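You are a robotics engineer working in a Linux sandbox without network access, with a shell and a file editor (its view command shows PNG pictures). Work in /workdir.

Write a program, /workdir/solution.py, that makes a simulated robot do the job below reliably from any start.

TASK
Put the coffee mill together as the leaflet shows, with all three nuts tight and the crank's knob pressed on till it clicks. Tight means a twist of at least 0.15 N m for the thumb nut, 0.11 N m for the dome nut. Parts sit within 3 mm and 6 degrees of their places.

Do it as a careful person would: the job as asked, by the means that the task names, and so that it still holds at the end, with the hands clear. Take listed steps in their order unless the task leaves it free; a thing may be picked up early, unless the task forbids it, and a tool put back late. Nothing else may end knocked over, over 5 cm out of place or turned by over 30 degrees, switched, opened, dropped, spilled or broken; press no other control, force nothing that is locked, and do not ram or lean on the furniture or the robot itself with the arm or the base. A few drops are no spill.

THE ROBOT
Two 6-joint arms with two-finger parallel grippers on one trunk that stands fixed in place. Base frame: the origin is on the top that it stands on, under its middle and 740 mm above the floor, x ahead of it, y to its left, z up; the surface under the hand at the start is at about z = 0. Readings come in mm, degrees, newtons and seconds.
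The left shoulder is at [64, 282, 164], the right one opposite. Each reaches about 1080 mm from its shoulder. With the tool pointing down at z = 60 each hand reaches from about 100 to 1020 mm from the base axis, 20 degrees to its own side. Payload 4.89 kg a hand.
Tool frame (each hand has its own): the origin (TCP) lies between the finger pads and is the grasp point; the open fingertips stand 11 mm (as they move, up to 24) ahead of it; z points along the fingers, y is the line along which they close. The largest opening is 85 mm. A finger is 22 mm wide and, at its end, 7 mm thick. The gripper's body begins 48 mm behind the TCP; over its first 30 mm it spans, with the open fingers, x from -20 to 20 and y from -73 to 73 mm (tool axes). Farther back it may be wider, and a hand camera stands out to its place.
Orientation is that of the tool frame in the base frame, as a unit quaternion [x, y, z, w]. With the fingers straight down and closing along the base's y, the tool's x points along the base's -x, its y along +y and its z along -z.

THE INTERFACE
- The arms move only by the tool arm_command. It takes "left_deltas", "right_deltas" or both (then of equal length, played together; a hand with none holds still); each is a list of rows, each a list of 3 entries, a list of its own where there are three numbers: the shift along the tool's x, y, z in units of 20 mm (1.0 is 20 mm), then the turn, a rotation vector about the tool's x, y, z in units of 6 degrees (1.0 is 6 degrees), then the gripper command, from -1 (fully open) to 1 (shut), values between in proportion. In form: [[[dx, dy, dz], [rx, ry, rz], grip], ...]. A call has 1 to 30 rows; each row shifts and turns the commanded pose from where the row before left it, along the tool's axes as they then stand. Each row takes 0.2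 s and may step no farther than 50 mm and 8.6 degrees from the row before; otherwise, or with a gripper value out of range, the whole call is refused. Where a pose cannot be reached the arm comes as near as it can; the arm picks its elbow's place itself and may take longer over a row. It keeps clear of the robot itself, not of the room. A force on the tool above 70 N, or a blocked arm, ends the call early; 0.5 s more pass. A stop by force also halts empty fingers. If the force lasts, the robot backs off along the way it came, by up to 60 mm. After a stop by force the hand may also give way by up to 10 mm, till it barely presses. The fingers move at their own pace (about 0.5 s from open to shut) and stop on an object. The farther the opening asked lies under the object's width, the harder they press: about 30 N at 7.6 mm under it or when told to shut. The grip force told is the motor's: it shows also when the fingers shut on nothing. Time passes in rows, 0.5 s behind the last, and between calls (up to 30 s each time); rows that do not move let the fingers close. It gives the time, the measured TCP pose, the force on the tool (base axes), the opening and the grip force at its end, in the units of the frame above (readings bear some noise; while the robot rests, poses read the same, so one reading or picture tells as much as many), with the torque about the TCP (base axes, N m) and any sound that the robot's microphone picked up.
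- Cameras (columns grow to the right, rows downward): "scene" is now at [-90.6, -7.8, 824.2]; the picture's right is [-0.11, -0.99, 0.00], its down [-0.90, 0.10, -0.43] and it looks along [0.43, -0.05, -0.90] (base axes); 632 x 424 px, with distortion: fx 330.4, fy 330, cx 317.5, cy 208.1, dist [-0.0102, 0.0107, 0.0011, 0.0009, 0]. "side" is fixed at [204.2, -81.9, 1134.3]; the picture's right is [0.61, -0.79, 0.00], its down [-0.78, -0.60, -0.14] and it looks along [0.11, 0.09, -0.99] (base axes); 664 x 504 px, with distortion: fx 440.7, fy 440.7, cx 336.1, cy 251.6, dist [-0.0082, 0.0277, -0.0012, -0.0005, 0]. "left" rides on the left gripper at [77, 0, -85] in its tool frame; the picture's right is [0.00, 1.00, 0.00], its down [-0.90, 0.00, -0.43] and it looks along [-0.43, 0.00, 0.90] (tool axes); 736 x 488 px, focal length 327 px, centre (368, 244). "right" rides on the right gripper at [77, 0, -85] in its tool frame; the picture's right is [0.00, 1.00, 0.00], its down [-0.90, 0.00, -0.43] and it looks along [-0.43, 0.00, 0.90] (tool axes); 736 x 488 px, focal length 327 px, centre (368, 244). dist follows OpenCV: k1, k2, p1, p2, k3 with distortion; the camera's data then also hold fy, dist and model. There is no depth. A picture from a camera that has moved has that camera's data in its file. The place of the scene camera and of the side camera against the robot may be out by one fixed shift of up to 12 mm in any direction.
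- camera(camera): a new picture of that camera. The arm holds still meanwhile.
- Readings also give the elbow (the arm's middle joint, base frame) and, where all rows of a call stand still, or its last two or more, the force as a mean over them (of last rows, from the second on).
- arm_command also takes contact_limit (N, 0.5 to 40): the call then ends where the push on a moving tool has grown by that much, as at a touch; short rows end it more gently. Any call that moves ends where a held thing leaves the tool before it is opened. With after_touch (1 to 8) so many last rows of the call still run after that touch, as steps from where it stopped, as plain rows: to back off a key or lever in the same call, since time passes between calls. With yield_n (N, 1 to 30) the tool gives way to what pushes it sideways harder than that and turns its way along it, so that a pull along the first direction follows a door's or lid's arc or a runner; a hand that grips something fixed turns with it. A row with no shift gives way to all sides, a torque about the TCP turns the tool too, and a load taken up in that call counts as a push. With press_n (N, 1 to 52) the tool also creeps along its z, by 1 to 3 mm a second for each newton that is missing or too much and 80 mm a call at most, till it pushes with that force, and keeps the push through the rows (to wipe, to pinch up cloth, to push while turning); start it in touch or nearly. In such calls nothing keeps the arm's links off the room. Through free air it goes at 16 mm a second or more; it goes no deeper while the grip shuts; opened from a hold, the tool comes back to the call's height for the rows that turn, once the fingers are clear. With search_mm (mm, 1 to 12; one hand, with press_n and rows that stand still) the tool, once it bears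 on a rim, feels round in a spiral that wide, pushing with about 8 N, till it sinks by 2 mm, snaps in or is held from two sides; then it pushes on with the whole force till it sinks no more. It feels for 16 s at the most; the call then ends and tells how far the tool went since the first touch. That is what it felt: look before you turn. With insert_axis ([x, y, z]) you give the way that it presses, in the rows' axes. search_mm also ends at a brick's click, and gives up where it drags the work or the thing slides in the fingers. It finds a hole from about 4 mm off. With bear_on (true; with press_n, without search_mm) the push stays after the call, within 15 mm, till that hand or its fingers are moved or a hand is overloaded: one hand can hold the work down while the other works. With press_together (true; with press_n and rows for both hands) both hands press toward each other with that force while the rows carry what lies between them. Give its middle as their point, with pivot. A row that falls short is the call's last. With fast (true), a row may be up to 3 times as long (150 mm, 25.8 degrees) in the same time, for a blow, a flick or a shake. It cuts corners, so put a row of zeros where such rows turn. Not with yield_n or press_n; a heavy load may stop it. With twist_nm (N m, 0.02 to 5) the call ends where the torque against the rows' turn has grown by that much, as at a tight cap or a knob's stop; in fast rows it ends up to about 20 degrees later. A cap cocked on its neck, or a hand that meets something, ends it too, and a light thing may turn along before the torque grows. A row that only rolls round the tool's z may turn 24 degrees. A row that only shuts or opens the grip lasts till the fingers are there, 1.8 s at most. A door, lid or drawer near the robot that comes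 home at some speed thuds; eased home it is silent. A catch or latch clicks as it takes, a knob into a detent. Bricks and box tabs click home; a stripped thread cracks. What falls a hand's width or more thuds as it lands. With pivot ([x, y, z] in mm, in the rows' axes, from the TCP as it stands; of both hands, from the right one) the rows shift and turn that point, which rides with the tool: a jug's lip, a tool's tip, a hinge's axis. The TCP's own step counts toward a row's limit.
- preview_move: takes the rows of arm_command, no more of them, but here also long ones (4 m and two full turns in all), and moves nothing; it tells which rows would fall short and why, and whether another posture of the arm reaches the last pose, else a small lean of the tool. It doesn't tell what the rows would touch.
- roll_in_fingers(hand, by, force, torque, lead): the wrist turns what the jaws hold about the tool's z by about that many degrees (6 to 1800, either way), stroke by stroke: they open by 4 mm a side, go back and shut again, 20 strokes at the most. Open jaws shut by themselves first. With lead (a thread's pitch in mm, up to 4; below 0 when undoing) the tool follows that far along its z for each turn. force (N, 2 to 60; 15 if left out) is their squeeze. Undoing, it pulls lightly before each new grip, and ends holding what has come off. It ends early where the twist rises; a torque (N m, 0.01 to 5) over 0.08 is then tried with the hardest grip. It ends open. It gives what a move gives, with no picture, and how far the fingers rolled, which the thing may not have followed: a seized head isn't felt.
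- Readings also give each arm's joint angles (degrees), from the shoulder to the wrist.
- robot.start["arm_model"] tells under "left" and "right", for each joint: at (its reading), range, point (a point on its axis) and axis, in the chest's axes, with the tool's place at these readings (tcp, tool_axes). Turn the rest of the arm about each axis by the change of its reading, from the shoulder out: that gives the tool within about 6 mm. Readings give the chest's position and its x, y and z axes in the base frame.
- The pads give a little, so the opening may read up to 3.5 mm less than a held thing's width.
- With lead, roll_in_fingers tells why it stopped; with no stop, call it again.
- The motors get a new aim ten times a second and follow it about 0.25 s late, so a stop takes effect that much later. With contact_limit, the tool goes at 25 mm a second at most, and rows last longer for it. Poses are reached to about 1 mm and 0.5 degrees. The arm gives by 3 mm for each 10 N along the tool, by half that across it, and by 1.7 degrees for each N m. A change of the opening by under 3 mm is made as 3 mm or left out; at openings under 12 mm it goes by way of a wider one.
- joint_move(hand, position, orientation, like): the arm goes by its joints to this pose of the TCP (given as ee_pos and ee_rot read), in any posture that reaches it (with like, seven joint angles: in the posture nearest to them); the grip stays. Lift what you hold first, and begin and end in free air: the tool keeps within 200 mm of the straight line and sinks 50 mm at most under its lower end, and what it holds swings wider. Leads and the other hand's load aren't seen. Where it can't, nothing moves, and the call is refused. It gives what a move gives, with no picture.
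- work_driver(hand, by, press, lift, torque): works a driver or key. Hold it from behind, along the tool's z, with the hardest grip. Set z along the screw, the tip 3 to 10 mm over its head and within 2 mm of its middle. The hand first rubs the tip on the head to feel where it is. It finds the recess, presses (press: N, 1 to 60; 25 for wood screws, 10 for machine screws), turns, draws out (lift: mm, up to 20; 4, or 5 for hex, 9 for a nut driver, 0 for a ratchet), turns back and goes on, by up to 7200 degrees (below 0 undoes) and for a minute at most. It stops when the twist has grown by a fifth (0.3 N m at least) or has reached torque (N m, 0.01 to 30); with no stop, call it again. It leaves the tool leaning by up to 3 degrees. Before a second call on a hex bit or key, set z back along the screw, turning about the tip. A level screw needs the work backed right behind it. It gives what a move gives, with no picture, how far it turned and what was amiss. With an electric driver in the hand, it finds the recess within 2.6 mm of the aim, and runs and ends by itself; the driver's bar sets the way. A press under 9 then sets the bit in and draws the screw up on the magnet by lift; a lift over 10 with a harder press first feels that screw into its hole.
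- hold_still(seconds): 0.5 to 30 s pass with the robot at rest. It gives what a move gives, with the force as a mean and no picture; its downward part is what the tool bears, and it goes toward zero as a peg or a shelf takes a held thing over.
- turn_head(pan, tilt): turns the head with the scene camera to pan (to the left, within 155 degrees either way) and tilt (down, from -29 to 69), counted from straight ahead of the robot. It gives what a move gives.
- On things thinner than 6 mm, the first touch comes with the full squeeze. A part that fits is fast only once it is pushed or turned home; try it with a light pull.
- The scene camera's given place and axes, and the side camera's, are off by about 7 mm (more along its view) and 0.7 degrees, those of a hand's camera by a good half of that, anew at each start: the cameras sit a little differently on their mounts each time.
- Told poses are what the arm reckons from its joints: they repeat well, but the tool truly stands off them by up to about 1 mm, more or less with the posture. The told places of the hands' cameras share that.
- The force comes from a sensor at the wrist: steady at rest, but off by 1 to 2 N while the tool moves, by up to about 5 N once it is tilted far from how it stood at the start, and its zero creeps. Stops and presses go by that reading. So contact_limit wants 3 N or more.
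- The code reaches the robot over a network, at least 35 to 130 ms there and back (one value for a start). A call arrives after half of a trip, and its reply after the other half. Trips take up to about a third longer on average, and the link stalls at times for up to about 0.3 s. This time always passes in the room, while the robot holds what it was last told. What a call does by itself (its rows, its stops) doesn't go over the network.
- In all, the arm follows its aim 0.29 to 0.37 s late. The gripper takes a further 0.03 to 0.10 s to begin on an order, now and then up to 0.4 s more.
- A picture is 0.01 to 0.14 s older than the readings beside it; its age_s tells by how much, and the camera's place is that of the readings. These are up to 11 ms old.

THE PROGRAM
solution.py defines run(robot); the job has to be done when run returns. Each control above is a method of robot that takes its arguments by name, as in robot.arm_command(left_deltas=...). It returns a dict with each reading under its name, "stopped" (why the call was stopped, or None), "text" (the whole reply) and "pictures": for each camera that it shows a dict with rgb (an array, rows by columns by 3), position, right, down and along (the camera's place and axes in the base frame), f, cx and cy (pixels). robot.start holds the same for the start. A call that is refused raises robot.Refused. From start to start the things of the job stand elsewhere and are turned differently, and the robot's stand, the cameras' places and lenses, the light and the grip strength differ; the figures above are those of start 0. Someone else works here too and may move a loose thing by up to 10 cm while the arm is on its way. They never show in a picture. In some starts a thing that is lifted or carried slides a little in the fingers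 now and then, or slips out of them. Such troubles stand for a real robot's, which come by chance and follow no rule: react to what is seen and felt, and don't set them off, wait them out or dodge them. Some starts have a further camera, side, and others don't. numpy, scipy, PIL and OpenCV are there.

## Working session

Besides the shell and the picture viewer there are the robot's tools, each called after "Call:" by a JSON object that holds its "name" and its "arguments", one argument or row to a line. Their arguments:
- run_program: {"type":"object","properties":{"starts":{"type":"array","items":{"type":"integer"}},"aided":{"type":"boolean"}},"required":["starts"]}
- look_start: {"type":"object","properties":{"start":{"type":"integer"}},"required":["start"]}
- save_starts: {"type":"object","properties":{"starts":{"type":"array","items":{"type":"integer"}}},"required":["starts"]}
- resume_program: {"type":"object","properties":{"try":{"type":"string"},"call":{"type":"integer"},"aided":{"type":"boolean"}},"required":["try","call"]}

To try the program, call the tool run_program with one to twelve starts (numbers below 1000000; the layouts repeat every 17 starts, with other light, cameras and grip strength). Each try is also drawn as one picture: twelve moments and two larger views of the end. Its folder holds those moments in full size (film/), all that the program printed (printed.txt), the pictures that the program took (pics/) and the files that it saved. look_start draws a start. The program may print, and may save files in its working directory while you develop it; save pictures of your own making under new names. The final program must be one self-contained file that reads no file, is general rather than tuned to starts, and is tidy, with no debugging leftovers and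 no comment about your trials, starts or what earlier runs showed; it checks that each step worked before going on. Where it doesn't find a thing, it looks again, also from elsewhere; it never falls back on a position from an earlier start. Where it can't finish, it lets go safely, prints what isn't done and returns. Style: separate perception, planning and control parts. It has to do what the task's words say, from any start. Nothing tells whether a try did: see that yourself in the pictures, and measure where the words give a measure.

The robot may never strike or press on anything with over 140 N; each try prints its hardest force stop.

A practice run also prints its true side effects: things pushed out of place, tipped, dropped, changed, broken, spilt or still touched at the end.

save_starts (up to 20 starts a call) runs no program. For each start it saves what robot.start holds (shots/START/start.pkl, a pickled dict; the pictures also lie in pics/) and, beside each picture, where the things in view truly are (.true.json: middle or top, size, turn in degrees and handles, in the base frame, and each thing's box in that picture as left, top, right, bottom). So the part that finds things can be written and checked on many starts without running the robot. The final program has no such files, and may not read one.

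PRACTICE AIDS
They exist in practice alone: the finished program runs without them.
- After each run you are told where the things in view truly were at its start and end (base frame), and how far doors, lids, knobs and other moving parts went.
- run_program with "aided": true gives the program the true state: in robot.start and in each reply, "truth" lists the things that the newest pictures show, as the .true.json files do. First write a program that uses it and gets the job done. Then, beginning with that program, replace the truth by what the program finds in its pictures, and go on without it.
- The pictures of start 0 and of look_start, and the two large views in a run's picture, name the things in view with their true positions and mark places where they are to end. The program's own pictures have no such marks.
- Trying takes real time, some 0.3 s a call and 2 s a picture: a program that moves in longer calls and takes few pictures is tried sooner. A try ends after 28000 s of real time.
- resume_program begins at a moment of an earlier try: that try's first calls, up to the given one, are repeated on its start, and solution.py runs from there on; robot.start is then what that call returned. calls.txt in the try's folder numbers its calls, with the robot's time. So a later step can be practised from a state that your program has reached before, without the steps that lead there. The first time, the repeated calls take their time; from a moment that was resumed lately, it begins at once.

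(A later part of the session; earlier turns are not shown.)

```bash
cd /workdir; cat src/50_arm.py src/60_hands.py src/70_job.py
```

```text
# =============================================================================
# Control
# =============================================================================

class Arm:
    """One arm: sends its commands and keeps track of where it was told to be."""

    def __init__(self, robot, hand):
        self.robot, self.hand = robot, hand
        self.kinematics, self.mount = Kinematics(robot.start, hand), Mount()
        self.parking = tool_pose((430, -470 * self.kinematics.side, 380))
        self.read(robot.start)
        self.aim, self.opening, self.grasp = self.pose, 85.0, None

    def read(self, reply):
        reading = {key[len(self.hand) + 1:]: value for key, value in reply.items() if key.startswith(self.hand)}
        self.pose = shift(*reading["ee_pos"])
        self.pose[:3, :3] = Rotation.from_quat(reading["ee_rot"]).as_matrix()
        self.force, self.moment = np.array(reading["contact_force"]), np.array(reading["moment"])
        self.gap, self.joints = reading["finger_gap"], np.delete(reading["joint angles"], 2)
        self.stopped, self.text = reply.get("stopped"), reply.get("text", "")

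    @property
    def parked(self):
        return np.linalg.norm(self.aim[:3, 3] - self.parking[:3, 3]) < 10

    def play(self, poses, **options):
        """Runs the tool through these poses; tells whether it got to the last."""
        for first in range(0, len(poses), 30):
            rows = []
            for pose in poses[first:first + 30]:
                step, self.aim = untwist(inverse(self.aim) @ pose), pose
                rows.append([list(step[:3] / 20), list(step[3:] / 6), float(1 - self.opening / 42.5)])
            self.read(self.robot.arm_command(**{self.hand + "_deltas": rows}, **options))
            miss = untwist(inverse(self.aim) @ self.pose)
            if self.stopped or np.linalg.norm(miss[:3]) > 4 or np.linalg.norm(miss[3:]) > 3:
                self.aim = self.pose
                return False
        return True

    def move(self, pose, step=45.0, **options):
        return self.play(between(self.aim, pose, step), **options)

    def feel(self, pose, force=5.0):
        """Moves slowly, and stops at a touch; tells whether it got there."""
        return self.move(pose, 5.0, contact_limit=force)

    def press(self, force, direction=(0, 0, -1), rows=2, **options):
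        """Stands still but for pushing along a direction of the base frame."""
        axis = [float(value) for value in self.aim[:3, :3].T @ direction]
        self.play([self.aim] * rows, press_n=force, insert_axis=axis, **options)
        self.aim = self.pose

    def jaws(self, opening):
        self.opening = float(np.clip(opening, 0, 85))
        self.play([self.aim])

    def roll(self, degrees, **options):
        self.read(self.robot.roll_in_fingers(hand=self.hand, by=degrees, **options))
        self.aim, self.opening = self.pose, float(np.clip(self.gap, 0, 85))

    def look(self):
        picture = Picture(self.robot.camera(camera=self.hand)["pictures"][self.hand], self.mount, self.gap)
        self.pose = picture.tool
        return picture


class Lost(StepFailed):
    """A part is not where it was thought to be."""


class Workshop:
    """Both arms and what is known of the table; moves, takes and sets down parts."""

    def __init__(self, robot):
        self.robot, self.arms = robot, [Arm(robot, hand) for hand in HANDS]
        self.things, self.reserved, self.fixed, self.depth = [], [], Room.mast(), 610.0

    def one(self, kind):
        return next(thing for thing in self.things if thing.kind is kind)

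    def other(self, arm):
        return self.arms[arm is self.arms[0]]

    def load(self, arm):
        return next((thing for thing in self.things if thing.holder is arm), None)

    def mill(self):
        """The case and all that is fitted to it."""
        case = self.one(CASE)
        return [case] + [thing for thing in self.things if thing.holder is case]

    def scenery(self, without=()):
        return [(thing.kind.solid, thing.pose) for thing in self.things if thing not in without]

    def room(self, without=()):
        standing = [thing for thing in self.things if thing not in without and thing.holder not in self.arms]
        return Room(self.fixed, standing, self.depth)

    def reaches(self, room):
        """For each arm, what it can reach while the other is parked."""
        parked = {arm: arm.kinematics.links(arm.kinematics.solve(arm.parking)) for arm in self.arms}
        return {arm: Reach(arm.kinematics, parked[self.other(arm)], room) for arm in self.arms}

    # -- moving ---------------------------------------------------------------

    def travel(self, arm, pose, opening=None, alone=True):
        """Takes the tool to `pose` over everything on the table; if `alone`, the other arm is parked first."""
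        other, load = self.other(arm), self.load(arm)
        if alone and not other.parked:
            self.travel(other, other.parking, alone=False)
        skin = Gripper.skin(round(max(arm.gap, opening or 0)))[::2]
        if load:
            skin = np.vstack([skin, apply(load.local, load.kind.solid.skin[::len(load.kind.solid.skin) // 300])])
        legs = Reach(arm.kinematics, other.kinematics.links(other.joints), self.room()).route(arm.aim, pose, skin)
        if legs is None:
            raise StepFailed(f"the {arm.hand} arm has no clear way to {pose[:3, 3].round()}")
        if opening is not None and abs(opening - arm.opening) > 1:
            arm.play(legs.pop(0))
            arm.opening = opening
        if not arm.play([pose for leg in legs for pose in leg + leg[-1:]][:-1]):
            self.check_hold(arm)
            raise StepFailed(f"the {arm.hand} arm stopped on its way: {arm.stopped or 'it fell short'}")
        self.check_hold(arm)

    def check_hold(self, arm):
        load = self.load(arm)
        if load and arm.gap < max(arm.grasp.width - 6, 0.25 * arm.grasp.width):
            load.hand_to(None)
            raise Lost(f"the {load.kind.name} slipped out of the fingers")

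    # -- measuring ------------------------------------------------------------

    def spot(self, thing, pictures, within=8.0):
        """Measures a thing that stands on the table, with all that is fitted to it; tells whether it was seen."""
        group = [thing] + [part for part in self.things if part.holder is thing]
        members = [(part.kind.solid, part.pose) for part in group]
        turns = bool(thing.kind.period) or abs(thing.pose[2, 2]) < 0.95
        span = np.arange(-within, within + 0.1, 1.0)
        match = Match(members, thing.footing, pictures, self.scenery(group))
        match.scan(span, span, 0, 0, 0, np.arange(-6, 6.1, 2) if turns else 0)
        match.refine((3, 3, 0.7 if thing.kind is CASE else 0.15, 0, 0, 3 * turns)).rate()
        if match.support > 0.2:
            thing.local = match.pose
        return match.support > 0.2

    def gauge(self, arm, picture):
        """Measures how the part sits in the fingers."""
        load = self.load(arm)
        match = Match([(load.kind.solid, load.pose)], arm.pose @ shift(*arm.grasp.middle), [picture])
        match.refine((1.5, 0.3, 0.7, 0.3, 1.5, 0.5 * bool(load.kind.period))).rate()
        load.hand_to(arm, match.pose)

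    # -- taking and setting down ----------------------------------------------

    def take(self, thing, plan):
        """Grips the thing as planned, after a last look at it."""
        arm, grasp = plan.arm, plan.grasp
        thing.local = plan.source
        tool = thing.pose @ grasp.tool
        top = apply(thing.pose, thing.kind.solid.skin)[:, 2].max()
        above = raised(tool, np.clip(top + 45 - tool[2, 3], 40, 80))
        self.travel(arm, above, grasp.opening)
        if not self.spot(thing, [arm.look()]):
            raise Lost(f"the {thing.kind.name} is no longer in its place")
        tool = thing.pose @ grasp.tool
        above = raised(tool, above[2, 3] - tool[2, 3])
        arm.play([above] + between(above, tool, 5.0), contact_limit=8.0)
        if arm.pose[2, 3] > tool[2, 3] + 2.0:
            arm.move(above)
            raise Lost(f"the fingers met something on their way down to the {thing.kind.name}")
        arm.jaws(0)
        if not max(grasp.width - 4, 0.25 * grasp.width) < arm.gap < grasp.width + 2:
            gap = arm.gap
            arm.jaws(grasp.opening)
            arm.move(above)
            raise Lost(f"the fingers closed to {gap:.1f} mm on the {thing.kind.name}")
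        thing.holder, thing.local, arm.grasp = arm, inverse(raised(tool, arm.pose[2, 3] - tool[2, 3])) @ thing.pose, grasp

    def release(self, arm, holder=None, pose=None):
        self.load(arm).hand_to(holder, pose)
        arm.jaws(arm.grasp.opening)

    def set_down(self, arm, goal):
        """Stands what the arm holds on the table."""
        thing = self.load(arm)
        self.travel(arm, raised(goal, 25) @ inverse(thing.local))
        self.gauge(arm, arm.look())
        arm.feel(raised(goal, -3) @ inverse(thing.local), 4.0)
        height = thing.pose[2, 3] - goal[2, 3]
        self.release(arm, None, goal)
        if height > 3:
            raise Lost(f"the {thing.kind.name} came down on something")

    def plan(self, thing, grasps, goals, margin=3):
        room = self.room([thing])
        return plan_transfer(thing, grasps, goals, room, self.reaches(room), margin)

    def carry(self, thing, plan):
        self.take(thing, plan)
        self.set_down(plan.arm, plan.goal)

    def move_aside(self, thing):
        """Stands the thing upright on a free spot, or lays it on its side on the way there from upside down."""
        room = Room(self.fixed, [part for part in self.things if part is not thing] + self.reserved, self.depth)
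        rest = thing.kind.rests[1 if thing.pose[2, 2] < -0.7 else 0]
        plan = self.plan(thing, thing.kind.grasps, free_spots(thing, room, self.one(CASE).pose[:2, 3], rest))
        if plan is None:
            raise StepFailed(f"no hand can get at the {thing.kind.name}")
        self.carry(thing, plan)

    def fetch(self, thing, grasps, goals, margin=3):
        """Takes the thing so that it can be brought to one of the goals, by way of a better spot if need be."""
        for attempt in range(3):
            plan = self.plan(thing, grasps, goals, margin) if thing.upright else None
            if plan is not None and (plan.cost - plan.grasp.cost < 4.5 or attempt):
                self.take(thing, plan)
                return plan
            self.move_aside(thing)
        raise StepFailed(f"no hand can bring the {thing.kind.name} to its place")


class Seat(typing.NamedTuple):
    """Where a part ends up in the case's frame, how it is held for that and from what heights it is checked."""
    pose: np.ndarray
    grasps: list
    looks: tuple = ()


SEATS = {
    DRAWER: Seat(shift(0, -18.6, 10), [Grasp(pinch, 12) for pinch in (DRAWER.pinches[0], DRAWER.pinches[1])]),
    SHAFT: Seat(shift(z=62), [Grasp(SHAFT.pinches[0])], (36,)),
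    RING: Seat(shift(z=79.5), [Grasp(RING.pinches[0], -28, 0, -9)], (120, 22)),
    HOPPER: Seat(shift(z=86.5), [Grasp(HOPPER.pinches[0])], (112, 30)),
    BRIDGE: Seat(shift(z=130), [Grasp(BRIDGE.pinches[0])], (65,)),
    THUMB_NUT: Seat(shift(55, 0, 139), [Grasp(THUMB_NUT.pinches[0])], (30,)),
    BUSH: Seat(shift(z=139), [Grasp(BUSH.pinches[0])], (62,)),
    WHEEL: Seat(shift(z=148), [Grasp(WHEEL.pinches[0])], (55,)),
    CRANK: Seat(flat_pose(0, 0, 90, 156), [Grasp(CRANK.pinches[0]), Grasp(CRANK.pinches[0].turned())], (42,)),
    DOME_NUT: Seat(shift(z=168), [Grasp(DOME_NUT.pinches[0])], (35,)),
    KNOB: Seat(shift(0, 85, 166), [Grasp(KNOB.pinches[0])], (42,)),
}


class Assembly(Workshop):
    """The leaflet's steps."""

    def calibrate(self):
        """Learns how each hand's camera sits, from the case seen at three turns of the wrist."""
        case = self.one(CASE)
        for arm in self.arms:
            middle = arm.kinematics.solve(tool_pose((*case.pose[:2, 3], 210)))
            pictures = []
            for spin in (-70, 0, 70):
                self.travel(arm, arm.kinematics.frames(np.r_[middle[:5], spin])[5])
                pictures.append(arm.look())
            calibrate_on_fingers(pictures)
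            self.spot(case, pictures)
            pose = calibrate_on_solid(pictures, CASE.solid, case.pose, self.scenery([case]))
            case.local = flat_pose(*pose[:2, 3], yaw_of(pose), pose[2, 3])

    def choose_stand(self):
        """A pose for the case at which the drawer can be put in, and the parts that are in the way there."""
        case, drawer = self.one(CASE), self.one(DRAWER)
        loose = [thing for thing in self.things if thing is not case]
        for pose, in_the_way in itertools.islice(stands(case, loose, self.room(self.things)), 200):
            room = self.room(in_the_way + [case, drawer])
            reaches = self.reaches(room).values()
            tops = [tool_pose(apply(pose, point), yaw) for point in ((55, 0, 165), (-55, 0, 165), (0, 85, 200))
                    for yaw in (0, 120, -120)]
            if max(reach.strain(reach.kinematics.solve(top)) for reach in reaches for top in tops) > 1.5:
                continue
            for grasp in SEATS[DRAWER].grasps:
                tools = [pose @ shift(0, y, 13) @ grasp.tool for y in (-136, -100, -66)]
                if room.crowding(tools, grasp.opening).max() < 1 and any(
                        max(reach.descent(tool)[0] for tool in tools) < 1 for reach in reaches):
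                    return pose, in_the_way
        raise StepFailed("there is no place for the case with room for the drawer before it")

    def place_case(self):
        """Step 1: the case, standing where both hands reach it and with a free lane before its opening."""
        case = self.one(CASE)
        pose, in_the_way = self.choose_stand()
        self.reserved = [Thing(CASE, pose), Thing(DRAWER, pose @ shift(y=-136))]
        for thing in in_the_way:
            self.move_aside(thing)
        if not np.allclose(pose, case.footing):
            plan = self.plan(case, CASE.grasps, [(pose, 0.0)], 3)
            if plan is None:
                raise StepFailed("no hand can move the case")
            self.carry(case, plan)

    def fit_drawer(self):
        """Step 2: the drawer is slid half way in by its side wall, then pushed home by its front."""
        case, drawer, seat = self.one(CASE), self.one(DRAWER), SEATS[DRAWER]
        arm = self.fetch(drawer, seat.grasps, [(case.pose @ shift(0, -136, 13), 0.0)]).arm

        def at(y, z):
            return case.pose @ shift(0, y, z) @ inverse(drawer.local)

        self.travel(arm, at(-142, 16))
        picture = arm.look()
        self.gauge(arm, picture)
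        self.spot(case, [picture])
        arm.play([at(-136, 13)] + between(at(-136, 13), at(-66, 13), 5.0), contact_limit=4.0)
        arm.feel(raised(arm.aim, -6), 3.0)
        self.release(arm)
        arm.move(raised(arm.aim, 50))
        pusher = [case.pose @ tool_pose((0, y, 33), 90, 20) @ shift(z=-Gripper.tip(40)) for y in (-132, -70)]
        self.travel(arm, pusher[0], 40)
        arm.feel(pusher[1], 6.0)
        drawer.hand_to(case, case.pose @ seat.pose)
        arm.move(case.pose @ shift(0, -45, 25) @ inverse(case.pose) @ arm.aim)
        self.spot(case, [arm.look()])
        self.reserved = []

    def offer(self, thing, seat):
        """Brings the part over its seat and lowers it till it meets something; returns the arm and the seat's pose."""
        case = self.one(CASE)
        plan = self.fetch(thing, seat.grasps, [(case.pose @ seat.pose @ spin, 0.0) for spin in thing.kind.spins], 2)
        arm, place = plan.arm, inverse(case.pose) @ plan.goal

        def at(height):
            return raised(case.pose @ place, height) @ inverse(thing.local)

        self.travel(arm, at(seat.looks[0]))
        for upper, lower in zip(seat.looks, seat.looks[1:] + (-4,)):
            picture = arm.look()
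            self.gauge(arm, picture)
            self.spot(case, [picture], 3)
            arm.play([at(upper)] + between(at(upper), at(lower), 5.0), contact_limit=5.0)
        return arm, place

    def standoff(self, thing, place):
        """How far the part is above its seat."""
        return (inverse(self.one(CASE).pose @ place) @ thing.pose)[2, 3]

    def fit(self, thing):
        case = self.one(CASE)
        arm, place = self.offer(thing, SEATS[thing.kind])
        if self.standoff(thing, place) > 1.5:
            arm.press(10, search_mm=3)
        arm.look()
        self.release(arm, case, case.pose @ place)
        arm.move(raised(arm.aim, 60))
        self.spot(case, [arm.look()], 3)
```

```bash
cd /workdir; cat dev/hooks.py dev/exp4.py dev/fake.py dev/common.py dev/layouts.py; ls runs | tr '\n' ' '; ls v | head -100 | tr '\n' ' '
```

```text
# ---------------------------------------------------------------- DEV ONLY
import pickle, time, base64, re, traceback
NAMES={'coffee mill case':CASE,'grounds drawer':DRAWER,'burr shaft':SHAFT,'ring burr':RING,'copper hopper':HOPPER,'mill bridge':BRIDGE,'nylon bush':BUSH,'setting wheel':WHEEL,'mill crank':CRANK,'thumb nut':THUMB_NUT,'dome nut':DOME_NUT,'crank knob':KNOB}
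class Dev:
    calls=0; pics=0; events=[]; shop=None; t=0.0; lines=[]; last=None; truth=None; cpu=time.process_time()
def log(*a):
    s=' '.join(str(x) for x in a); open('log.txt','a').write(f'[{Dev.calls} {Dev.t:.0f}s] {s}\n')
def fmt(v,n=1): return '('+' '.join(f'{x:.{n}f}' for x in np.ravel(v))+')'
class Spy:
    def __init__(s,robot,start=None): s._r=robot; s.start=start or robot.start; s.Refused=robot.Refused
    def __getattr__(s,k):
        f=getattr(s._r,k)
        def call(**kw):
            r=f(**kw); Dev.calls+=1; Dev.t=r.get('time_s',Dev.t)
            if 'truth' in r and k=='camera': Dev.truth=r['truth']
            if k=='camera': log('camera',kw['camera']); return r
            if k=='preview_move': log('preview',r['text'][:150]); return r
            h=kw.get('hand') or ('left' if 'left_deltas' in kw else 'right'); o={a:(fmt(b,2) if isinstance(b,list) else b) for a,b in kw.items() if 'deltas' not in a and a!='hand'}
            extra=[l for l in r['text'].split('\n') if l.strip() and not re.match(r'(time_s|left_|right_|chest|head pan|(left|right) joints allow)',l)]
            log(k[:4],h[0],len(kw.get(h+'_deltas',[])),o or '','pos',fmt(r[h+'_ee_pos']),'F',fmt(r[h+'_contact_force']),'M',fmt(r[h+'_moment'],2),'gap',r[h+'_finger_gap'],'|',' / '.join(extra)[:420])
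            return r
        return call
def state(shop):
    hold=lambda t:None if t.holder is None else t.holder.hand if isinstance(t.holder,Arm) else 'case'
    return [(t.kind.name,hold(t),t.local.copy()) for t in shop.things]
def restore_things(shop,st):
    K={k.name:k for k in KINDS}; shop.things=[Thing(K[n],l.copy()) for n,h,l in st]
    for t,(n,h,l) in zip(shop.things,st): t.holder=None if h is None else shop.one(CASE) if h=='case' else shop.arms[HANDS.index(h)]
def checkpoint(shop,tag):
    d=dict(call=Dev.calls,things=state(shop),arms=[(a.aim,a.opening,a.mount.error) for a in shop.arms],model={k:shop.robot.start[k] for k in('arm_model','chest position')},depth=shop.depth,fixed=cv2.imencode('.png',shop.fixed.astype(np.uint16))[1],extra={k:v for k,v in vars(shop).items() if isinstance(v,(int,float,bool,str,np.ndarray)) and k not in('fixed',)})
    pickle.dump(d,open(f'ck_{tag}.pkl','wb')); log('CHECKPOINT',tag)
def resume(cls,robot,blob):
    d=pickle.loads(base64.b64decode(blob)); shop=cls(Spy(robot,{**robot.start,**d['model']})); restore_things(shop,d['things']); Dev.calls=d['call']
    for a,(aim,o,m) in zip(shop.arms,d['arms']): a.aim,a.opening,a.mount.error=aim,o,m
    vars(shop).update(d['extra']); shop.fixed=cv2.imdecode(d['fixed'],-1).astype(np.float32); Dev.shop=shop; return shop
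_look=Arm.look
def look(arm):
    flush(); p=_look(arm); Dev.last=(p,Dev.calls)
    Dev.events.append(dict(call=Dev.calls,hand=arm.hand,gap=p.gap,mount=arm.mount.error.copy(),before=state(Dev.shop),tools=[a.pose for a in Dev.shop.arms],middle=getattr(arm.grasp,'middle',None),truth=Dev.truth)); return p
Arm.look=look
def flush():
    if Dev.last is not None:
        Dev.events[-1].update(after=state(Dev.shop),mount=Dev.last[0].mount.error.copy()); Dev.last=None; pickle.dump(Dev.events,open('events.pkl','wb'))
_play=Arm.play
def play(arm,poses,**o): flush(); return _play(arm,poses,**o)
Arm.play=play
def _wrap_measure(name):
    f=getattr(Workshop,name)
    def g(shop,first,*a,**k):
        t=first if isinstance(first,Thing) else shop.load(first); before=t.local.copy(); r=f(shop,first,*a,**k)
        d=untwist(t.local@inverse(before)); d[:3]=t.local[:3,3]-before[:3,3]
        log('   ',name,t.kind.name,r,'change',fmt(d,2),'at',fmt(t.pose[:3,3]),f'sup {Dev.sup:.2f}'); return r
    setattr(Workshop,name,g)
_rate=Match.rate
def rate(m): _rate(m); Dev.sup=m.support; return m
Match.rate=rate
for _n in ('spot','gauge'): _wrap_measure(_n)
def from_truth(truth):
    things=[]
    for t in truth:
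        k=NAMES.get(t['name'])
        if k is None: continue
        x,y,_=t['centre']; P=flat_pose(x,y,t['yaw'])
        if k is CRANK: P=P@shift(-41.5)
        if t['tilt']>45: P=P@shift(-k.solid.middle[2])@k.rests[1]
        things.append(Thing(k,P))
    return things


def _wrap_plan():
    f=Workshop.plan
    def g(s,thing,grasps,goals,margin=3):
        t0=time.time(); p=f(s,thing,grasps,goals,margin)
        log('PLAN',thing.kind.name,len(grasps),len(goals),p and f'{p.arm.hand} cost {p.cost:.1f} lean {p.grasp.lean} touch {p.grasp.touch:.1f} yaw {tool_yaw(p.source@p.grasp.tool):.0f}>{tool_yaw(p.goal@p.grasp.tool):.0f} to {fmt(p.goal[:3,3],0)}',f'{time.time()-t0:.1f}s'); return p
    Workshop.plan=g
    h=Assembly.standoff
    def k(s,t,p): r=h(s,t,p); log('    STANDOFF',t.kind.name,round(r,1)); return r
    Assembly.standoff=k
_wrap_plan()
def begin(shop):
    for arm in shop.arms: arm.move(tool_pose((450,-300*arm.kinematics.side,max(330,arm.pose[2,3]))))
def run(robot):
    shop=Dev.shop=Assembly(Spy(robot)); shop.things=from_truth(robot.start['truth'])
    try:
        begin(shop); shop.calibrate(); checkpoint(shop,'cal')
        shop.place_case(); checkpoint(shop,'case'); shop.fit_drawer(); checkpoint(shop,'drawer')
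        for kind in (SHAFT,RING,HOPPER,BRIDGE):
            shop.fit(shop.one(kind)); checkpoint(shop,kind.name.split()[-1] if kind is not RING else 'ring')
        if FAKE:
            for k,t in enumerate([t for t in shop.things if t.kind is THUMB_NUT]):
                SEATS[THUMB_NUT]=SEATS[THUMB_NUT]._replace(pose=shift(55-110*k,0,139)); shop.fit(t)
            for kind in (BUSH,WHEEL,CRANK,DOME_NUT,KNOB): shop.fit(shop.one(kind))
        print('ok',Dev.t)
    except Exception as e: log(traceback.format_exc()); print(repr(e))
    flush()
FAKE=False
# kinematic stand-in for the robot: checks planning and control flow offline
import pickle,sys,time,os
exec(compile(open('/workdir/solution.py').read(),'solution.py','exec'))
import glob,json
def truth_of(st):
    T={}
    for f in glob.glob(f'/workdir/shots/{st%17}/pics/*.true.json'):
        for t in json.load(open(f))['things']: T[(t['name'],tuple(t['centre']))]=t
    T=list(T.values())
    if st==10: T.append(dict(name='setting wheel',centre=[270,-330,4],yaw=0,tilt=0))
    if st==7: [t for t in T if t['name']=='burr shaft'][0]['yaw']=2
    return T
class Fake:
    Refused=RuntimeError
    def __init__(s,st):
        s.start=pickle.load(open(f'/workdir/shots/{st}/start.pkl','rb')); s.start['truth']=truth_of(st); s.t=0; s.gap={h:85.2 for h in HANDS}; s.pose={}; s.kin={h:Kinematics(s.start,h) for h in HANDS}
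        for h in HANDS: s.pose[h]=shift(*s.start[h+'_ee_pos']); s.pose[h][:3,:3]=Rotation.from_quat(s.start[h+'_ee_rot']).as_matrix()
    def reply(s,stopped=None):
        r=dict(time_s=s.t,stopped=stopped,text='')
        for h in HANDS:
            q=s.kin[h].solve(s.pose[h]); assert q is not None,('no ik',h,s.pose[h])
            r.update({h+'_ee_pos':s.pose[h][:3,3],h+'_ee_rot':Rotation.from_matrix(s.pose[h][:3,:3]).as_quat(),h+'_contact_force':[0,0,0],h+'_moment':[0,0,0],h+'_finger_gap':s.gap[h],h+'_joint angles':np.insert(q,2,0)})
        return r
    def arm_command(s,**kw):
        for h in HANDS:
            rows=kw.get(h+'_deltas',[]); assert len(rows)<=30
            for d,r,g in rows:
                assert np.linalg.norm(d)*20<=50 and np.linalg.norm(r)*6<=(24 if abs(r[0])+abs(r[1])+np.linalg.norm(d)<1e-6 else 8.6) and -1<=g<=1,(d,r,g)
                s.pose[h]=s.pose[h]@twist(np.r_[np.array(d)*20,np.array(r)*6]); s.t+=0.2/(1+('left_deltas' in kw and 'right_deltas' in kw)); s.gap[h]=(1-g)*42.5
                assert s.kin[h].solve(s.pose[h]) is not None,('no ik on way',h,s.pose[h])
                if g==1: s.gap[h]=s.width
        s.t+=0.75; return s.reply()
    def camera(s,camera):
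        C=s.pose[camera]@Gripper.CAMERA; s.t+=0.65
        return dict(pictures={camera:dict(rgb=np.zeros((488,736,3),np.uint8),f=327.2,cx=368,cy=244,position=C[:3,3],right=C[:3,0],down=C[:3,1],along=C[:3,2])})
def fake_run(st):
    r=Fake(st); Dev.calls=0; Dev.events=[]; open('log.txt','a').write(f'=========== {st}\n')
    def take(s,thing,plan): r.width=plan.grasp.width; return _take(s,thing,plan)
    Workshop.take=take; t0=time.time(); print(st,end=' '); run(r); print('   cpu',round(time.time()-t0))
_take=Workshop.take; FAKE=True
Workshop.spot=lambda s,*a,**k:True; Workshop.gauge=lambda s,*a,**k:None
calibrate_on_fingers=lambda p:None; calibrate_on_solid=lambda p,s,pose,o:pose
checkpoint=lambda *a:None
if __name__=='__main__':
    os.makedirs('/tmp/fk',exist_ok=True); os.chdir('/tmp/fk'); open('log.txt','w')
    for st in (map(int,sys.argv[1:]) if sys.argv[1:] else range(17)): fake_run(st)
import sys,pickle,json,glob,time,os
exec(open('dev/meas.py').read())
for f in sorted(glob.glob('src/[1-4]*.py')):
    if '10_' not in f: exec(compile(open(f).read(),f,'exec'))
from PIL import Image
def loadpic(png,mount,gap=85.2):
    d=json.load(open(png[:-4]+'.json')); d['rgb']=np.array(Image.open(png).convert('RGB')); return Picture(d,mount,gap)
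def truth(st):
    T={}
    for f in glob.glob(f'shots/{st%17}/pics/*.true.json'):
        for t in json.load(open(f))['things']: T[(t['name'],tuple(t['centre']))]=t
    return list(T.values())
exec(open('dev/common.py').read())
JOB={'coffee mill case':'CASE','grounds drawer':'drw','burr shaft':'sh','ring burr':'ring','copper hopper':'hop','mill bridge':'br','nylon bush':'bu','setting wheel':'wh','mill crank':'cr','thumb nut':'n','dome nut':'do','crank knob':'kn'}
ims=[]
for st in range(17):
    T=truth(st); im=np.full((400,640,3),255,np.uint8)
    px=lambda p:(int(320-p[1]*0.45),int(360-p[0]*0.45))
    for y in (420,-420): cv2.circle(im,px((60,y)),34,(200,150,50),2)
    cv2.circle(im,px((0,0)),25,(200,150,50),2)
    for t in T:
        c=t['centre']; s=list(t['size'])
        if t['tilt']>45: s=[s[2],s[1],s[0]]
        P=flat_pose(c[0],c[1],t['yaw']); R=apply(P,[(a*s[0]/2,b*s[1]/2,0) for a,b in((1,1),(1,-1),(-1,-1),(-1,1))])
        col=(0,120,0) if t['name'] in JOB else (0,0,220)
        cv2.polylines(im,[np.array([px(p) for p in R])],True,col,1)
        cv2.putText(im,JOB.get(t['name'],str(int(t['foot_top_z'][1]))),px(c),0,0.4,col,1)
        if t['name']=='coffee mill case':
            R=apply(P,[(52,-66,0),(52,-200,0),(-52,-200,0),(-52,-66,0)]); cv2.polylines(im,[np.array([px(p) for p in R])],True,(255,0,255),1)
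            print(st,c[:2],t['yaw'],end='; ')
    cv2.putText(im,str(st),(5,20),0,0.7,(0,0,0),2); cv2.rectangle(im,(0,0),(639,399),(0,0,0),1); ims.append(im)
sheet(ims[:9],3,640,400,'v/a.png'); sheet(ims[9:],3,640,400,'v/b.png')
002_start7 003_start7 004_start5 005_start5 006_start7 007_start7 008_start0 008_start1 008_start2 008_start3 008_start4 008_start6 008_start8 008_start9 009_start0 009_start1 009_start2 009_start3 010_start14 010_start3 010_start5 010_start8 a.png b.png c0.png c1.png c10.png c11.png c12.png c13.png c14.png c15.png c16.png c17.png c18.png c19.png c2.png c20.png c21.png c22.png c23.png c24.png c25.png c26.png c27.png c28.png c29.png c3.png c30.png c31.png c32.png c33.png c34.png c35.png c36.png c37.png c38.png c4.png c5.png c6.png c7.png c8.png c9.png caps.pkl case7.pkl f0.png f1.png f10.png f11.png f12.png f13.png f14.png f15.png f16.png f17.png f18.png f19.png f2.png f20.png f21.png f22.png f23.png f24.png f25.png f26.png f27.png f28.png f29.png f3.png f30.png f31.png f32.png f33.png f34.png f35.png f36.png f37.png f38.png f4.png f5.png f6.png f7.png f8.png f9.png l0.png l1.png l2.png l3.png l4.png l5.png s0.png s00.png s01.png s02.png s03.png s04.png s05.png s06.png s07.png s1.png s10.png s11.png 
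```

View /workdir/start0/pics/000_scene.png

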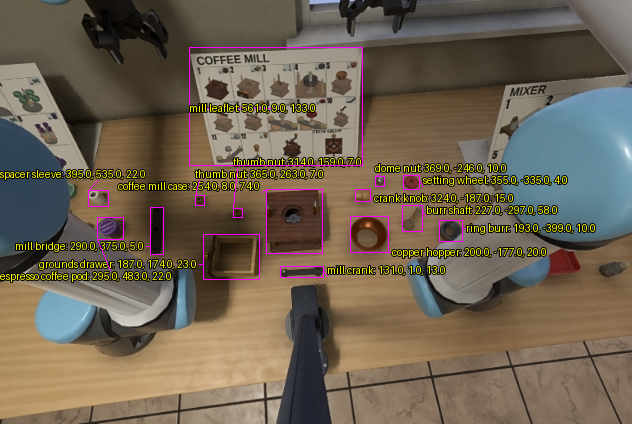

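```bash
cd /workdir; python3 dev/layouts.py; echo; cat dev/meas.py | head -100; ls runs/010_start14 runs/010_start14/pics | head -50; cat runs/010_start14/log.txt | cut -c1-250 | tail -40
```

```text
0 [254.0, 8.0] -93.0; 1 [333.0, -72.0] -97.0; 2 [412.0, -80.0] -1.0; 3 [346.0, 45.0] -99.0; 4 [238.0, -101.0] 112.0; 5 [346.0, -7.0] 57.0; 6 [405.0, 19.0] -75.0; 7 [259.0, -37.0] -81.0; 8 [321.0, -197.0] -38.0; 9 [326.0, -39.0] 90.0; 10 [168.0, -68.0] -2.0; 11 [330.0, -40.0] -90.0; 12 [418.0, -52.0] 101.0; 13 [264.0, -35.0] 92.0; 14 [274.0, 35.0] 6.0; 15 [265.0, -157.0] -94.0; 16 [259.0, -27.0] 84.0; 
# offline measuring tool: bundle adjustment of shape parameters / poses / camera mounts
import sys,pickle,json,glob
for f in ('src/00_head.py','src/10_solids.py'): exec(open(f).read())
CAM=np.eye(4); CAM[:3,0]=[0,1,0]; CAM[:3,2]=unit(np.array([-0.4305,0,0.9026])); CAM[:3,1]=np.cross(CAM[:3,2],CAM[:3,0]); CAM[:3,3]=[77,0,-85]
def campose(p):
    C=np.eye(4); C[:3,0],C[:3,1],C[:3,2],C[:3,3]=p['right'],p['down'],p['along'],p['position']
    u,_,v=np.linalg.svd(C[:3,:3]); C[:3,:3]=u@v; return C
def proj(C,P,f=327.2,c=(367.5,243.5)):
    q=apply(inverse(C),P); return q[...,:2]/q[...,2:]*f+c
def ray(C,uv,f=327.2,c=(367.5,243.5)):
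    return unit(C[:3,:3]@np.r_[(np.array(uv)-c)/f,1])
def overlay(rgb,C,items,scale=3,crop=None,rot=True):
    im=cv2.resize(rgb,None,fx=scale,fy=scale,interpolation=cv2.INTER_CUBIC)[...,::-1].copy()
    allp=[]
    for S,P in items:
        pts,_=S.edges(apply(inverse(P),C[:3,3])); uv=(proj(C,apply(P,pts))+0.5)*scale-0.5; allp.append(uv)
        for u in uv: cv2.circle(im,(int(round(u[0])),int(round(u[1]))),1,(0,255,0),-1)
    if crop:
        uv=np.vstack(allp); a=np.maximum(uv.min(0)-crop,0).astype(int); b=(uv.max(0)+crop).astype(int); im=im[a[1]:b[1],a[0]:b[0]]
    return im[::-1,::-1].copy() if rot else im
def sheet(ims,cols,w,h,out):
    rows=(len(ims)+cols-1)//cols; M=np.zeros((rows*h,cols*w,3),np.uint8)
    for k,im in enumerate(ims):
        if im.size==0: continue
        s=min(w/im.shape[1],h/im.shape[0]); r=cv2.resize(im,None,fx=s,fy=s,interpolation=cv2.INTER_AREA if s<1 else cv2.INTER_CUBIC)[:h,:w]
        M[k//cols*h:k//cols*h+r.shape[0],k%cols*w:k%cols*w+r.shape[1]]=r
    cv2.imwrite(out,M)
def matches(img,C,P,T,R):
    uv=proj(C,P); t=unit(proj(C,P+0.5*T)-uv); n=np.c_[-t[:,1],t[:,0]]
    off=np.arange(-R-1,R+1.01,0.5)
    g=(uv[:,None]+off[None,:,None]*n[:,None]).astype(np.float32)
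    prof=sum(cv2.remap(img,(g[...,0]+k*t[:,None,0]).astype(np.float32),(g[...,1]+k*t[:,None,1]).astype(np.float32),cv2.INTER_LINEAR,borderMode=cv2.BORDER_REPLICATE) for k in (-1.,0.,1.))/3
    d=np.linalg.norm(prof[:,2:]-prof[:,:-2],axis=2); o=off[1:-1]
    pk=(d[:,1:-1]>=d[:,2:])&(d[:,1:-1]>=d[:,:-2])
    sc=np.where(pk,np.sqrt(d[:,1:-1])*np.exp(-0.5*(o[1:-1]/(0.7*R))**2),0); k=sc.argmax(1)+1; i=np.arange(len(k))
    a,b,c=d[i,k-1],d[i,k],d[i,k+1]; sub=0.5*(a-c)/np.minimum(a-2*b+c,-1e-6)
    ok=(sc.max(1)>0)&(uv>3).all(1)&(uv<[732,484]).all(1)
    w=np.where(ok,b/(b+8),0)*(b>3)
    return uv+(o[k]+0.5*np.clip(sub,-1,1))[:,None]*n,n,w
def smooth(rgb): return cv2.GaussianBlur(rgb.astype(np.float32),(0,0),0.7)
def raw(S,eye):
    s=[c for b in S.bodies+S.cuts+S.inserts for c in b.creases(S.spacing)]+[f for b in S.bodies+S.inserts for f in b.flanks(eye,S.spacing)]
    return np.vstack([a for a,b in s]),np.vstack([b for a,b in s])
def fingermask(uv):
    u=np.abs(uv[:,0]-368); v=uv[:,1]
    return ((v>280)&(u>95)&(u<175+(v-280)*1.3))|(v>425)
def bundle(build,params,free,views,pose,mounts,radii=(12,8,6,4,3,2,2,1.5),pose_free=(0,1,5),mount_free=True,perview=0.0,verbose=True):
    """views: list of (rgb, told camera pose, mount key, pose key); pose: dict key->4x4; mounts: dict key->6 vector"""
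    params=dict(params); imgs=[smooth(v[0]) for v in views]; pv=np.zeros((len(views),6)); pose=dict(pose)
    mk=list(mounts); pk=list(pose)
    for R in radii:
        S=build(**params); pert=[build(**{**params,k:params[k]+1e-3}) for k in free]
        data=[]
        for i,(rgb,C0,m,p) in enumerate(views):
            C=C0@twist(mounts[m])@twist(pv[i]); P=pose[p]; eye=apply(inverse(P),C[:3,3])
            pts,tan=raw(S,eye); keep=np.abs(S.distance(pts))<0.02; keep[keep]=~S.hides(pts[keep],eye)
            D=[]
            for Sp in pert:
                q=raw(Sp,eye)[0]; D.append(((q-pts)/1e-3)[keep] if q.shape==pts.shape and np.abs(q-pts).max()<0.05 else np.zeros((keep.sum(),3)))
            pts,tan=pts[keep],tan[keep]
            tg,n,w=matches(imgs[i],C,apply(P,pts),tan@P[:3,:3].T,R); w=w*~fingermask(tg)
            data.append((pts,np.array(D).reshape(len(free),len(pts),3),tg,n,w))
        nf=len(free); npf=len(pose_free)
        def unpack(x):
            a=nf; Ps={}
            for k in pk:
                d=np.zeros(6); d[list(pose_free)]=x[a:a+npf]; a+=npf; Ps[k]=shift(*d[:3])@pose[k]@twist(np.r_[0,0,0,d[3:]])
            Ms={}
            for k in mk:
                Ms[k]=mounts[k]+(x[a:a+6] if mount_free else 0); a+=6*mount_free
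            V=pv+(x[a:].reshape(-1,6) if perview else 0)
            return Ps,Ms,V
        def res(x,full=False):
            Ps,Ms,V=unpack(x); out=[]
            for i,((rgb,C0,m,p),(pts,D,tg,n,w)) in enumerate(zip(views,data)):
                uv=proj(C0@twist(Ms[m])@twist(V[i]),apply(Ps[p],pts+np.tensordot(x[:nf],D,1)))
                out.append(((uv-tg)*n).sum(1)*w)
            if full: return out
            r=np.concatenate(out); s=0.15*R; r=np.sign(r)*np.sqrt(np.log1p((r/s)**2))*s
            pri=[x[:nf]*0.3]+[Ms[k]*[.1,.1,.1,1,1,1] for k in mk]
            if perview: pri.append((V*[1,1,1,5,5,5]).ravel()/perview)
            return np.concatenate([r]+pri)
        x=least_squares(res,np.zeros(nf+npf*len(pk)+6*len(mk)*mount_free+(6*len(views) if perview else 0)),max_nfev=8,diff_step=None).x
        rr=res(x,True); pose,mounts,pv=unpack(x)
        for k,d in zip(free,x): params[k]+=d
    if verbose:
        print({k:round(float(params[k]),2) for k in free}); print('mounts',{k:np.round(v,2).tolist() for k,v in mounts.items()})
        print('poses',{k:(v[:3,3].round(2).tolist(),round(yaw_of(v),2)) for k,v in pose.items()}); print('med res',[round(float(np.median(np.abs(r[r!=0]))),2) for r in rr])
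        if perview: print(pv.round(2))
    cams=[v[1]@twist(mounts[v[2]])@twist(pv[i]) for i,v in enumerate(views)]
    return params,pose,mounts,cams
runs/010_start14:
calls.txt
ck_cal.pkl
ck_shaft.pkl
events.pkl
film
film.png
log.txt
pics
printed.txt
solution.py

runs/010_start14/pics:
000_left.json
000_left.png
000_right.json
000_right.png
000_scene.json
000_scene.png
000_side.json
000_side.png
004_left.json
004_left.png
007_left.json
007_left.png
009_left.json
009_left.png
013_right.json
013_right.png
016_right.json
016_right.png
018_right.json
018_right.png
022_right.json
022_right.png
027_right.json
027_right.png
030_right.json
030_right.png
033_right.json
033_right.png
[8 25s] arm_ l 16  pos (430.9 469.6 380.7) F (-0.3 0.0 0.1) M (-0.02 -0.05 0.00) gap 85.2 | left joints allow a turn about the tool's z of: [140.0, -200.0]
[9 29s] arm_ r 18  pos (274.4 35.8 210.6) F (0.5 -0.6 0.1) M (0.10 0.05 0.02) gap 85.2 | right joints allow a turn about the tool's z of: [100.0, -240.0]
[10 29s] camera right
[11 33s] arm_ r 13  pos (274.6 36.3 210.6) F (0.3 -0.4 0.4) M (0.07 0.04 0.02) gap 85.2 | right joints allow a turn about the tool's z of: [170.0, -170.0]
[12 33s] camera right
[13 36s] arm_ r 13  pos (274.4 36.2 210.4) F (0.1 -0.7 0.0) M (0.10 0.02 0.02) gap 85.2 | right joints allow a turn about the tool's z of: [240.0, -100.0]
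[14 36s] camera right
[14 36s] fingers (-0.55 -0.01 0.71 0.11 -0.05 -0.01)
[14 36s]     spot case True change (0.14 -0.43 0.55 0.00 0.00 -0.01) at (274.9 36.0 -1.1) sup 0.77
[14 36s] mount (-0.56 -0.23 0.79 -0.02 -0.03 0.02) case (274.68 36.24 -0.60 0.10 0.11 5.71)
[14 36s] CHECKPOINT cal
[14 36s] PLAN burr shaft ('right', np.float64(0.6), 117, 171) 0.22
[15 38s] arm_ r 1  pos (274.4 36.2 210.4) F (0.1 -1.0 0.2) M (0.14 0.00 0.02) gap 85.2 | right joints allow a turn about the tool's z of: [240.0, -100.0]
[16 40s] arm_ r 7  pos (399.2 -136.6 161.4) F (-0.2 -0.1 0.2) M (0.02 -0.01 0.01) gap 34.4 | right joints allow a turn about the tool's z of: [270.0, -80.0]
[17 40s] camera right
[17 40s]     spot burr shaft True change (1.07 0.17 -0.03 0.00 -0.00 0.00) at (401.1 -135.8 -0.0) sup 0.65
[18 44s] arm_ r 14 {'contact_limit': 8.0} pos (400.5 -136.5 97.1) F (-0.2 -0.5 0.3) M (0.07 -0.02 0.03) gap 34.4 | right joints allow a turn about the tool's z of: [270.0, -80.0]
[19 46s] arm_ r 1  pos (400.5 -136.5 97.2) F (-0.9 -0.6 1.0) M (0.06 -0.07 0.01) gap 12.0 | right joints allow a turn about the tool's z of: [270.0, -80.0]
[20 49s] arm_ r 13  pos (274.4 35.9 195.3) F (0.2 -0.5 -1.9) M (0.06 0.02 0.03) gap 12.0 | right joints allow a turn about the tool's z of: [290.0, -50.0]
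[21 49s] camera right
[21 49s]     gauge burr shaft None change (-1.08 0.02 0.70 0.01 0.21 0.00) at (273.6 35.9 97.9) sup 0.65
[21 49s]     spot case True change (-0.11 -0.02 -0.47 -0.00 -0.00 -0.01) at (274.6 36.2 -1.1) sup 0.70
[22 52s] arm_ r 9 {'contact_limit': 5.0} pos (275.4 35.7 159.5) F (0.2 -0.7 -1.1) M (0.10 0.03 0.02) gap 12.0 | right joints allow a turn about the tool's z of: [290.0, -50.0] / stopped in row 9 (right hand): the force on the tool changed by as much 
[22 52s] HEIGHT burr shaft -0.3
[23 52s] camera right
[24 53s] arm_ r 1  pos (275.4 35.8 159.6) F (0.3 -0.7 0.5) M (0.10 0.03 0.03) gap 34.0 | right joints allow a turn about the tool's z of: [290.0, -50.0]
[25 54s] arm_ r 2  pos (275.3 35.5 219.2) F (-0.1 -0.6 -0.1) M (0.09 -0.01 -0.01) gap 34.0 | right joints allow a turn about the tool's z of: [290.0, -50.0]
[26 54s] camera right
[26 54s]     spot case True change (-0.75 -0.23 -0.41 -0.00 0.00 0.31) at (273.8 36.0 -1.5) sup 0.69
[26 54s] CHECKPOINT shaft
[26 54s] PLAN ring burr None 0.03
[26 54s] Traceback (most recent call last):
  File "solution.py", line 1240, in run
    arm,seat,h=shop.fit(shop.one(kind)); print(kind.name,round(h(),1)); shop.done(arm,seat); checkpoint(shop,kind.name.split()[-1])
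               ~~~~~~~~^^^^^^^^^^^^^^^^
  File "solution.py", line 1220, in fit
    if plan is None: raise StepFailed('no plan '+kind.name)
                     ^^^^^^^^^^^^^^^^^^^^^^^^^^^^^^^^^^^^^^
<run_path>.StepFailed: no plan ring burr
```

View /workdir/runs/010_start14/pics/033_right.png

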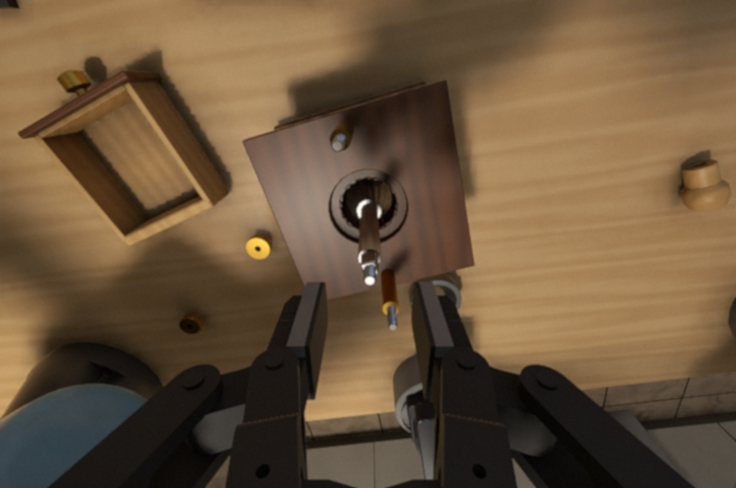

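```bash
cd /workdir; python3 -c "
from PIL import Image
for k in range(6): print(k, Image.open(f'v/l{k}.png').size)"; ls -la v/l*.png
```

```text
0 (736, 488)
1 (736, 488)
2 (736, 488)
3 (736, 488)
4 (736, 488)
5 (736, 488)
-rw-r--r-- 1 agent agent 430166 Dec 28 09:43 v/l0.png
-rw-r--r-- 1 agent agent 465451 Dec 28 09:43 v/l1.png
-rw-r--r-- 1 agent agent 444893 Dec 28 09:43 v/l2.png
-rw-r--r-- 1 agent agent 430654 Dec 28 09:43 v/l3.png
-rw-r--r-- 1 agent agent 442045 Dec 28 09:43 v/l4.png
-rw-r--r-- 1 agent agent 406806 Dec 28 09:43 v/l5.png
```

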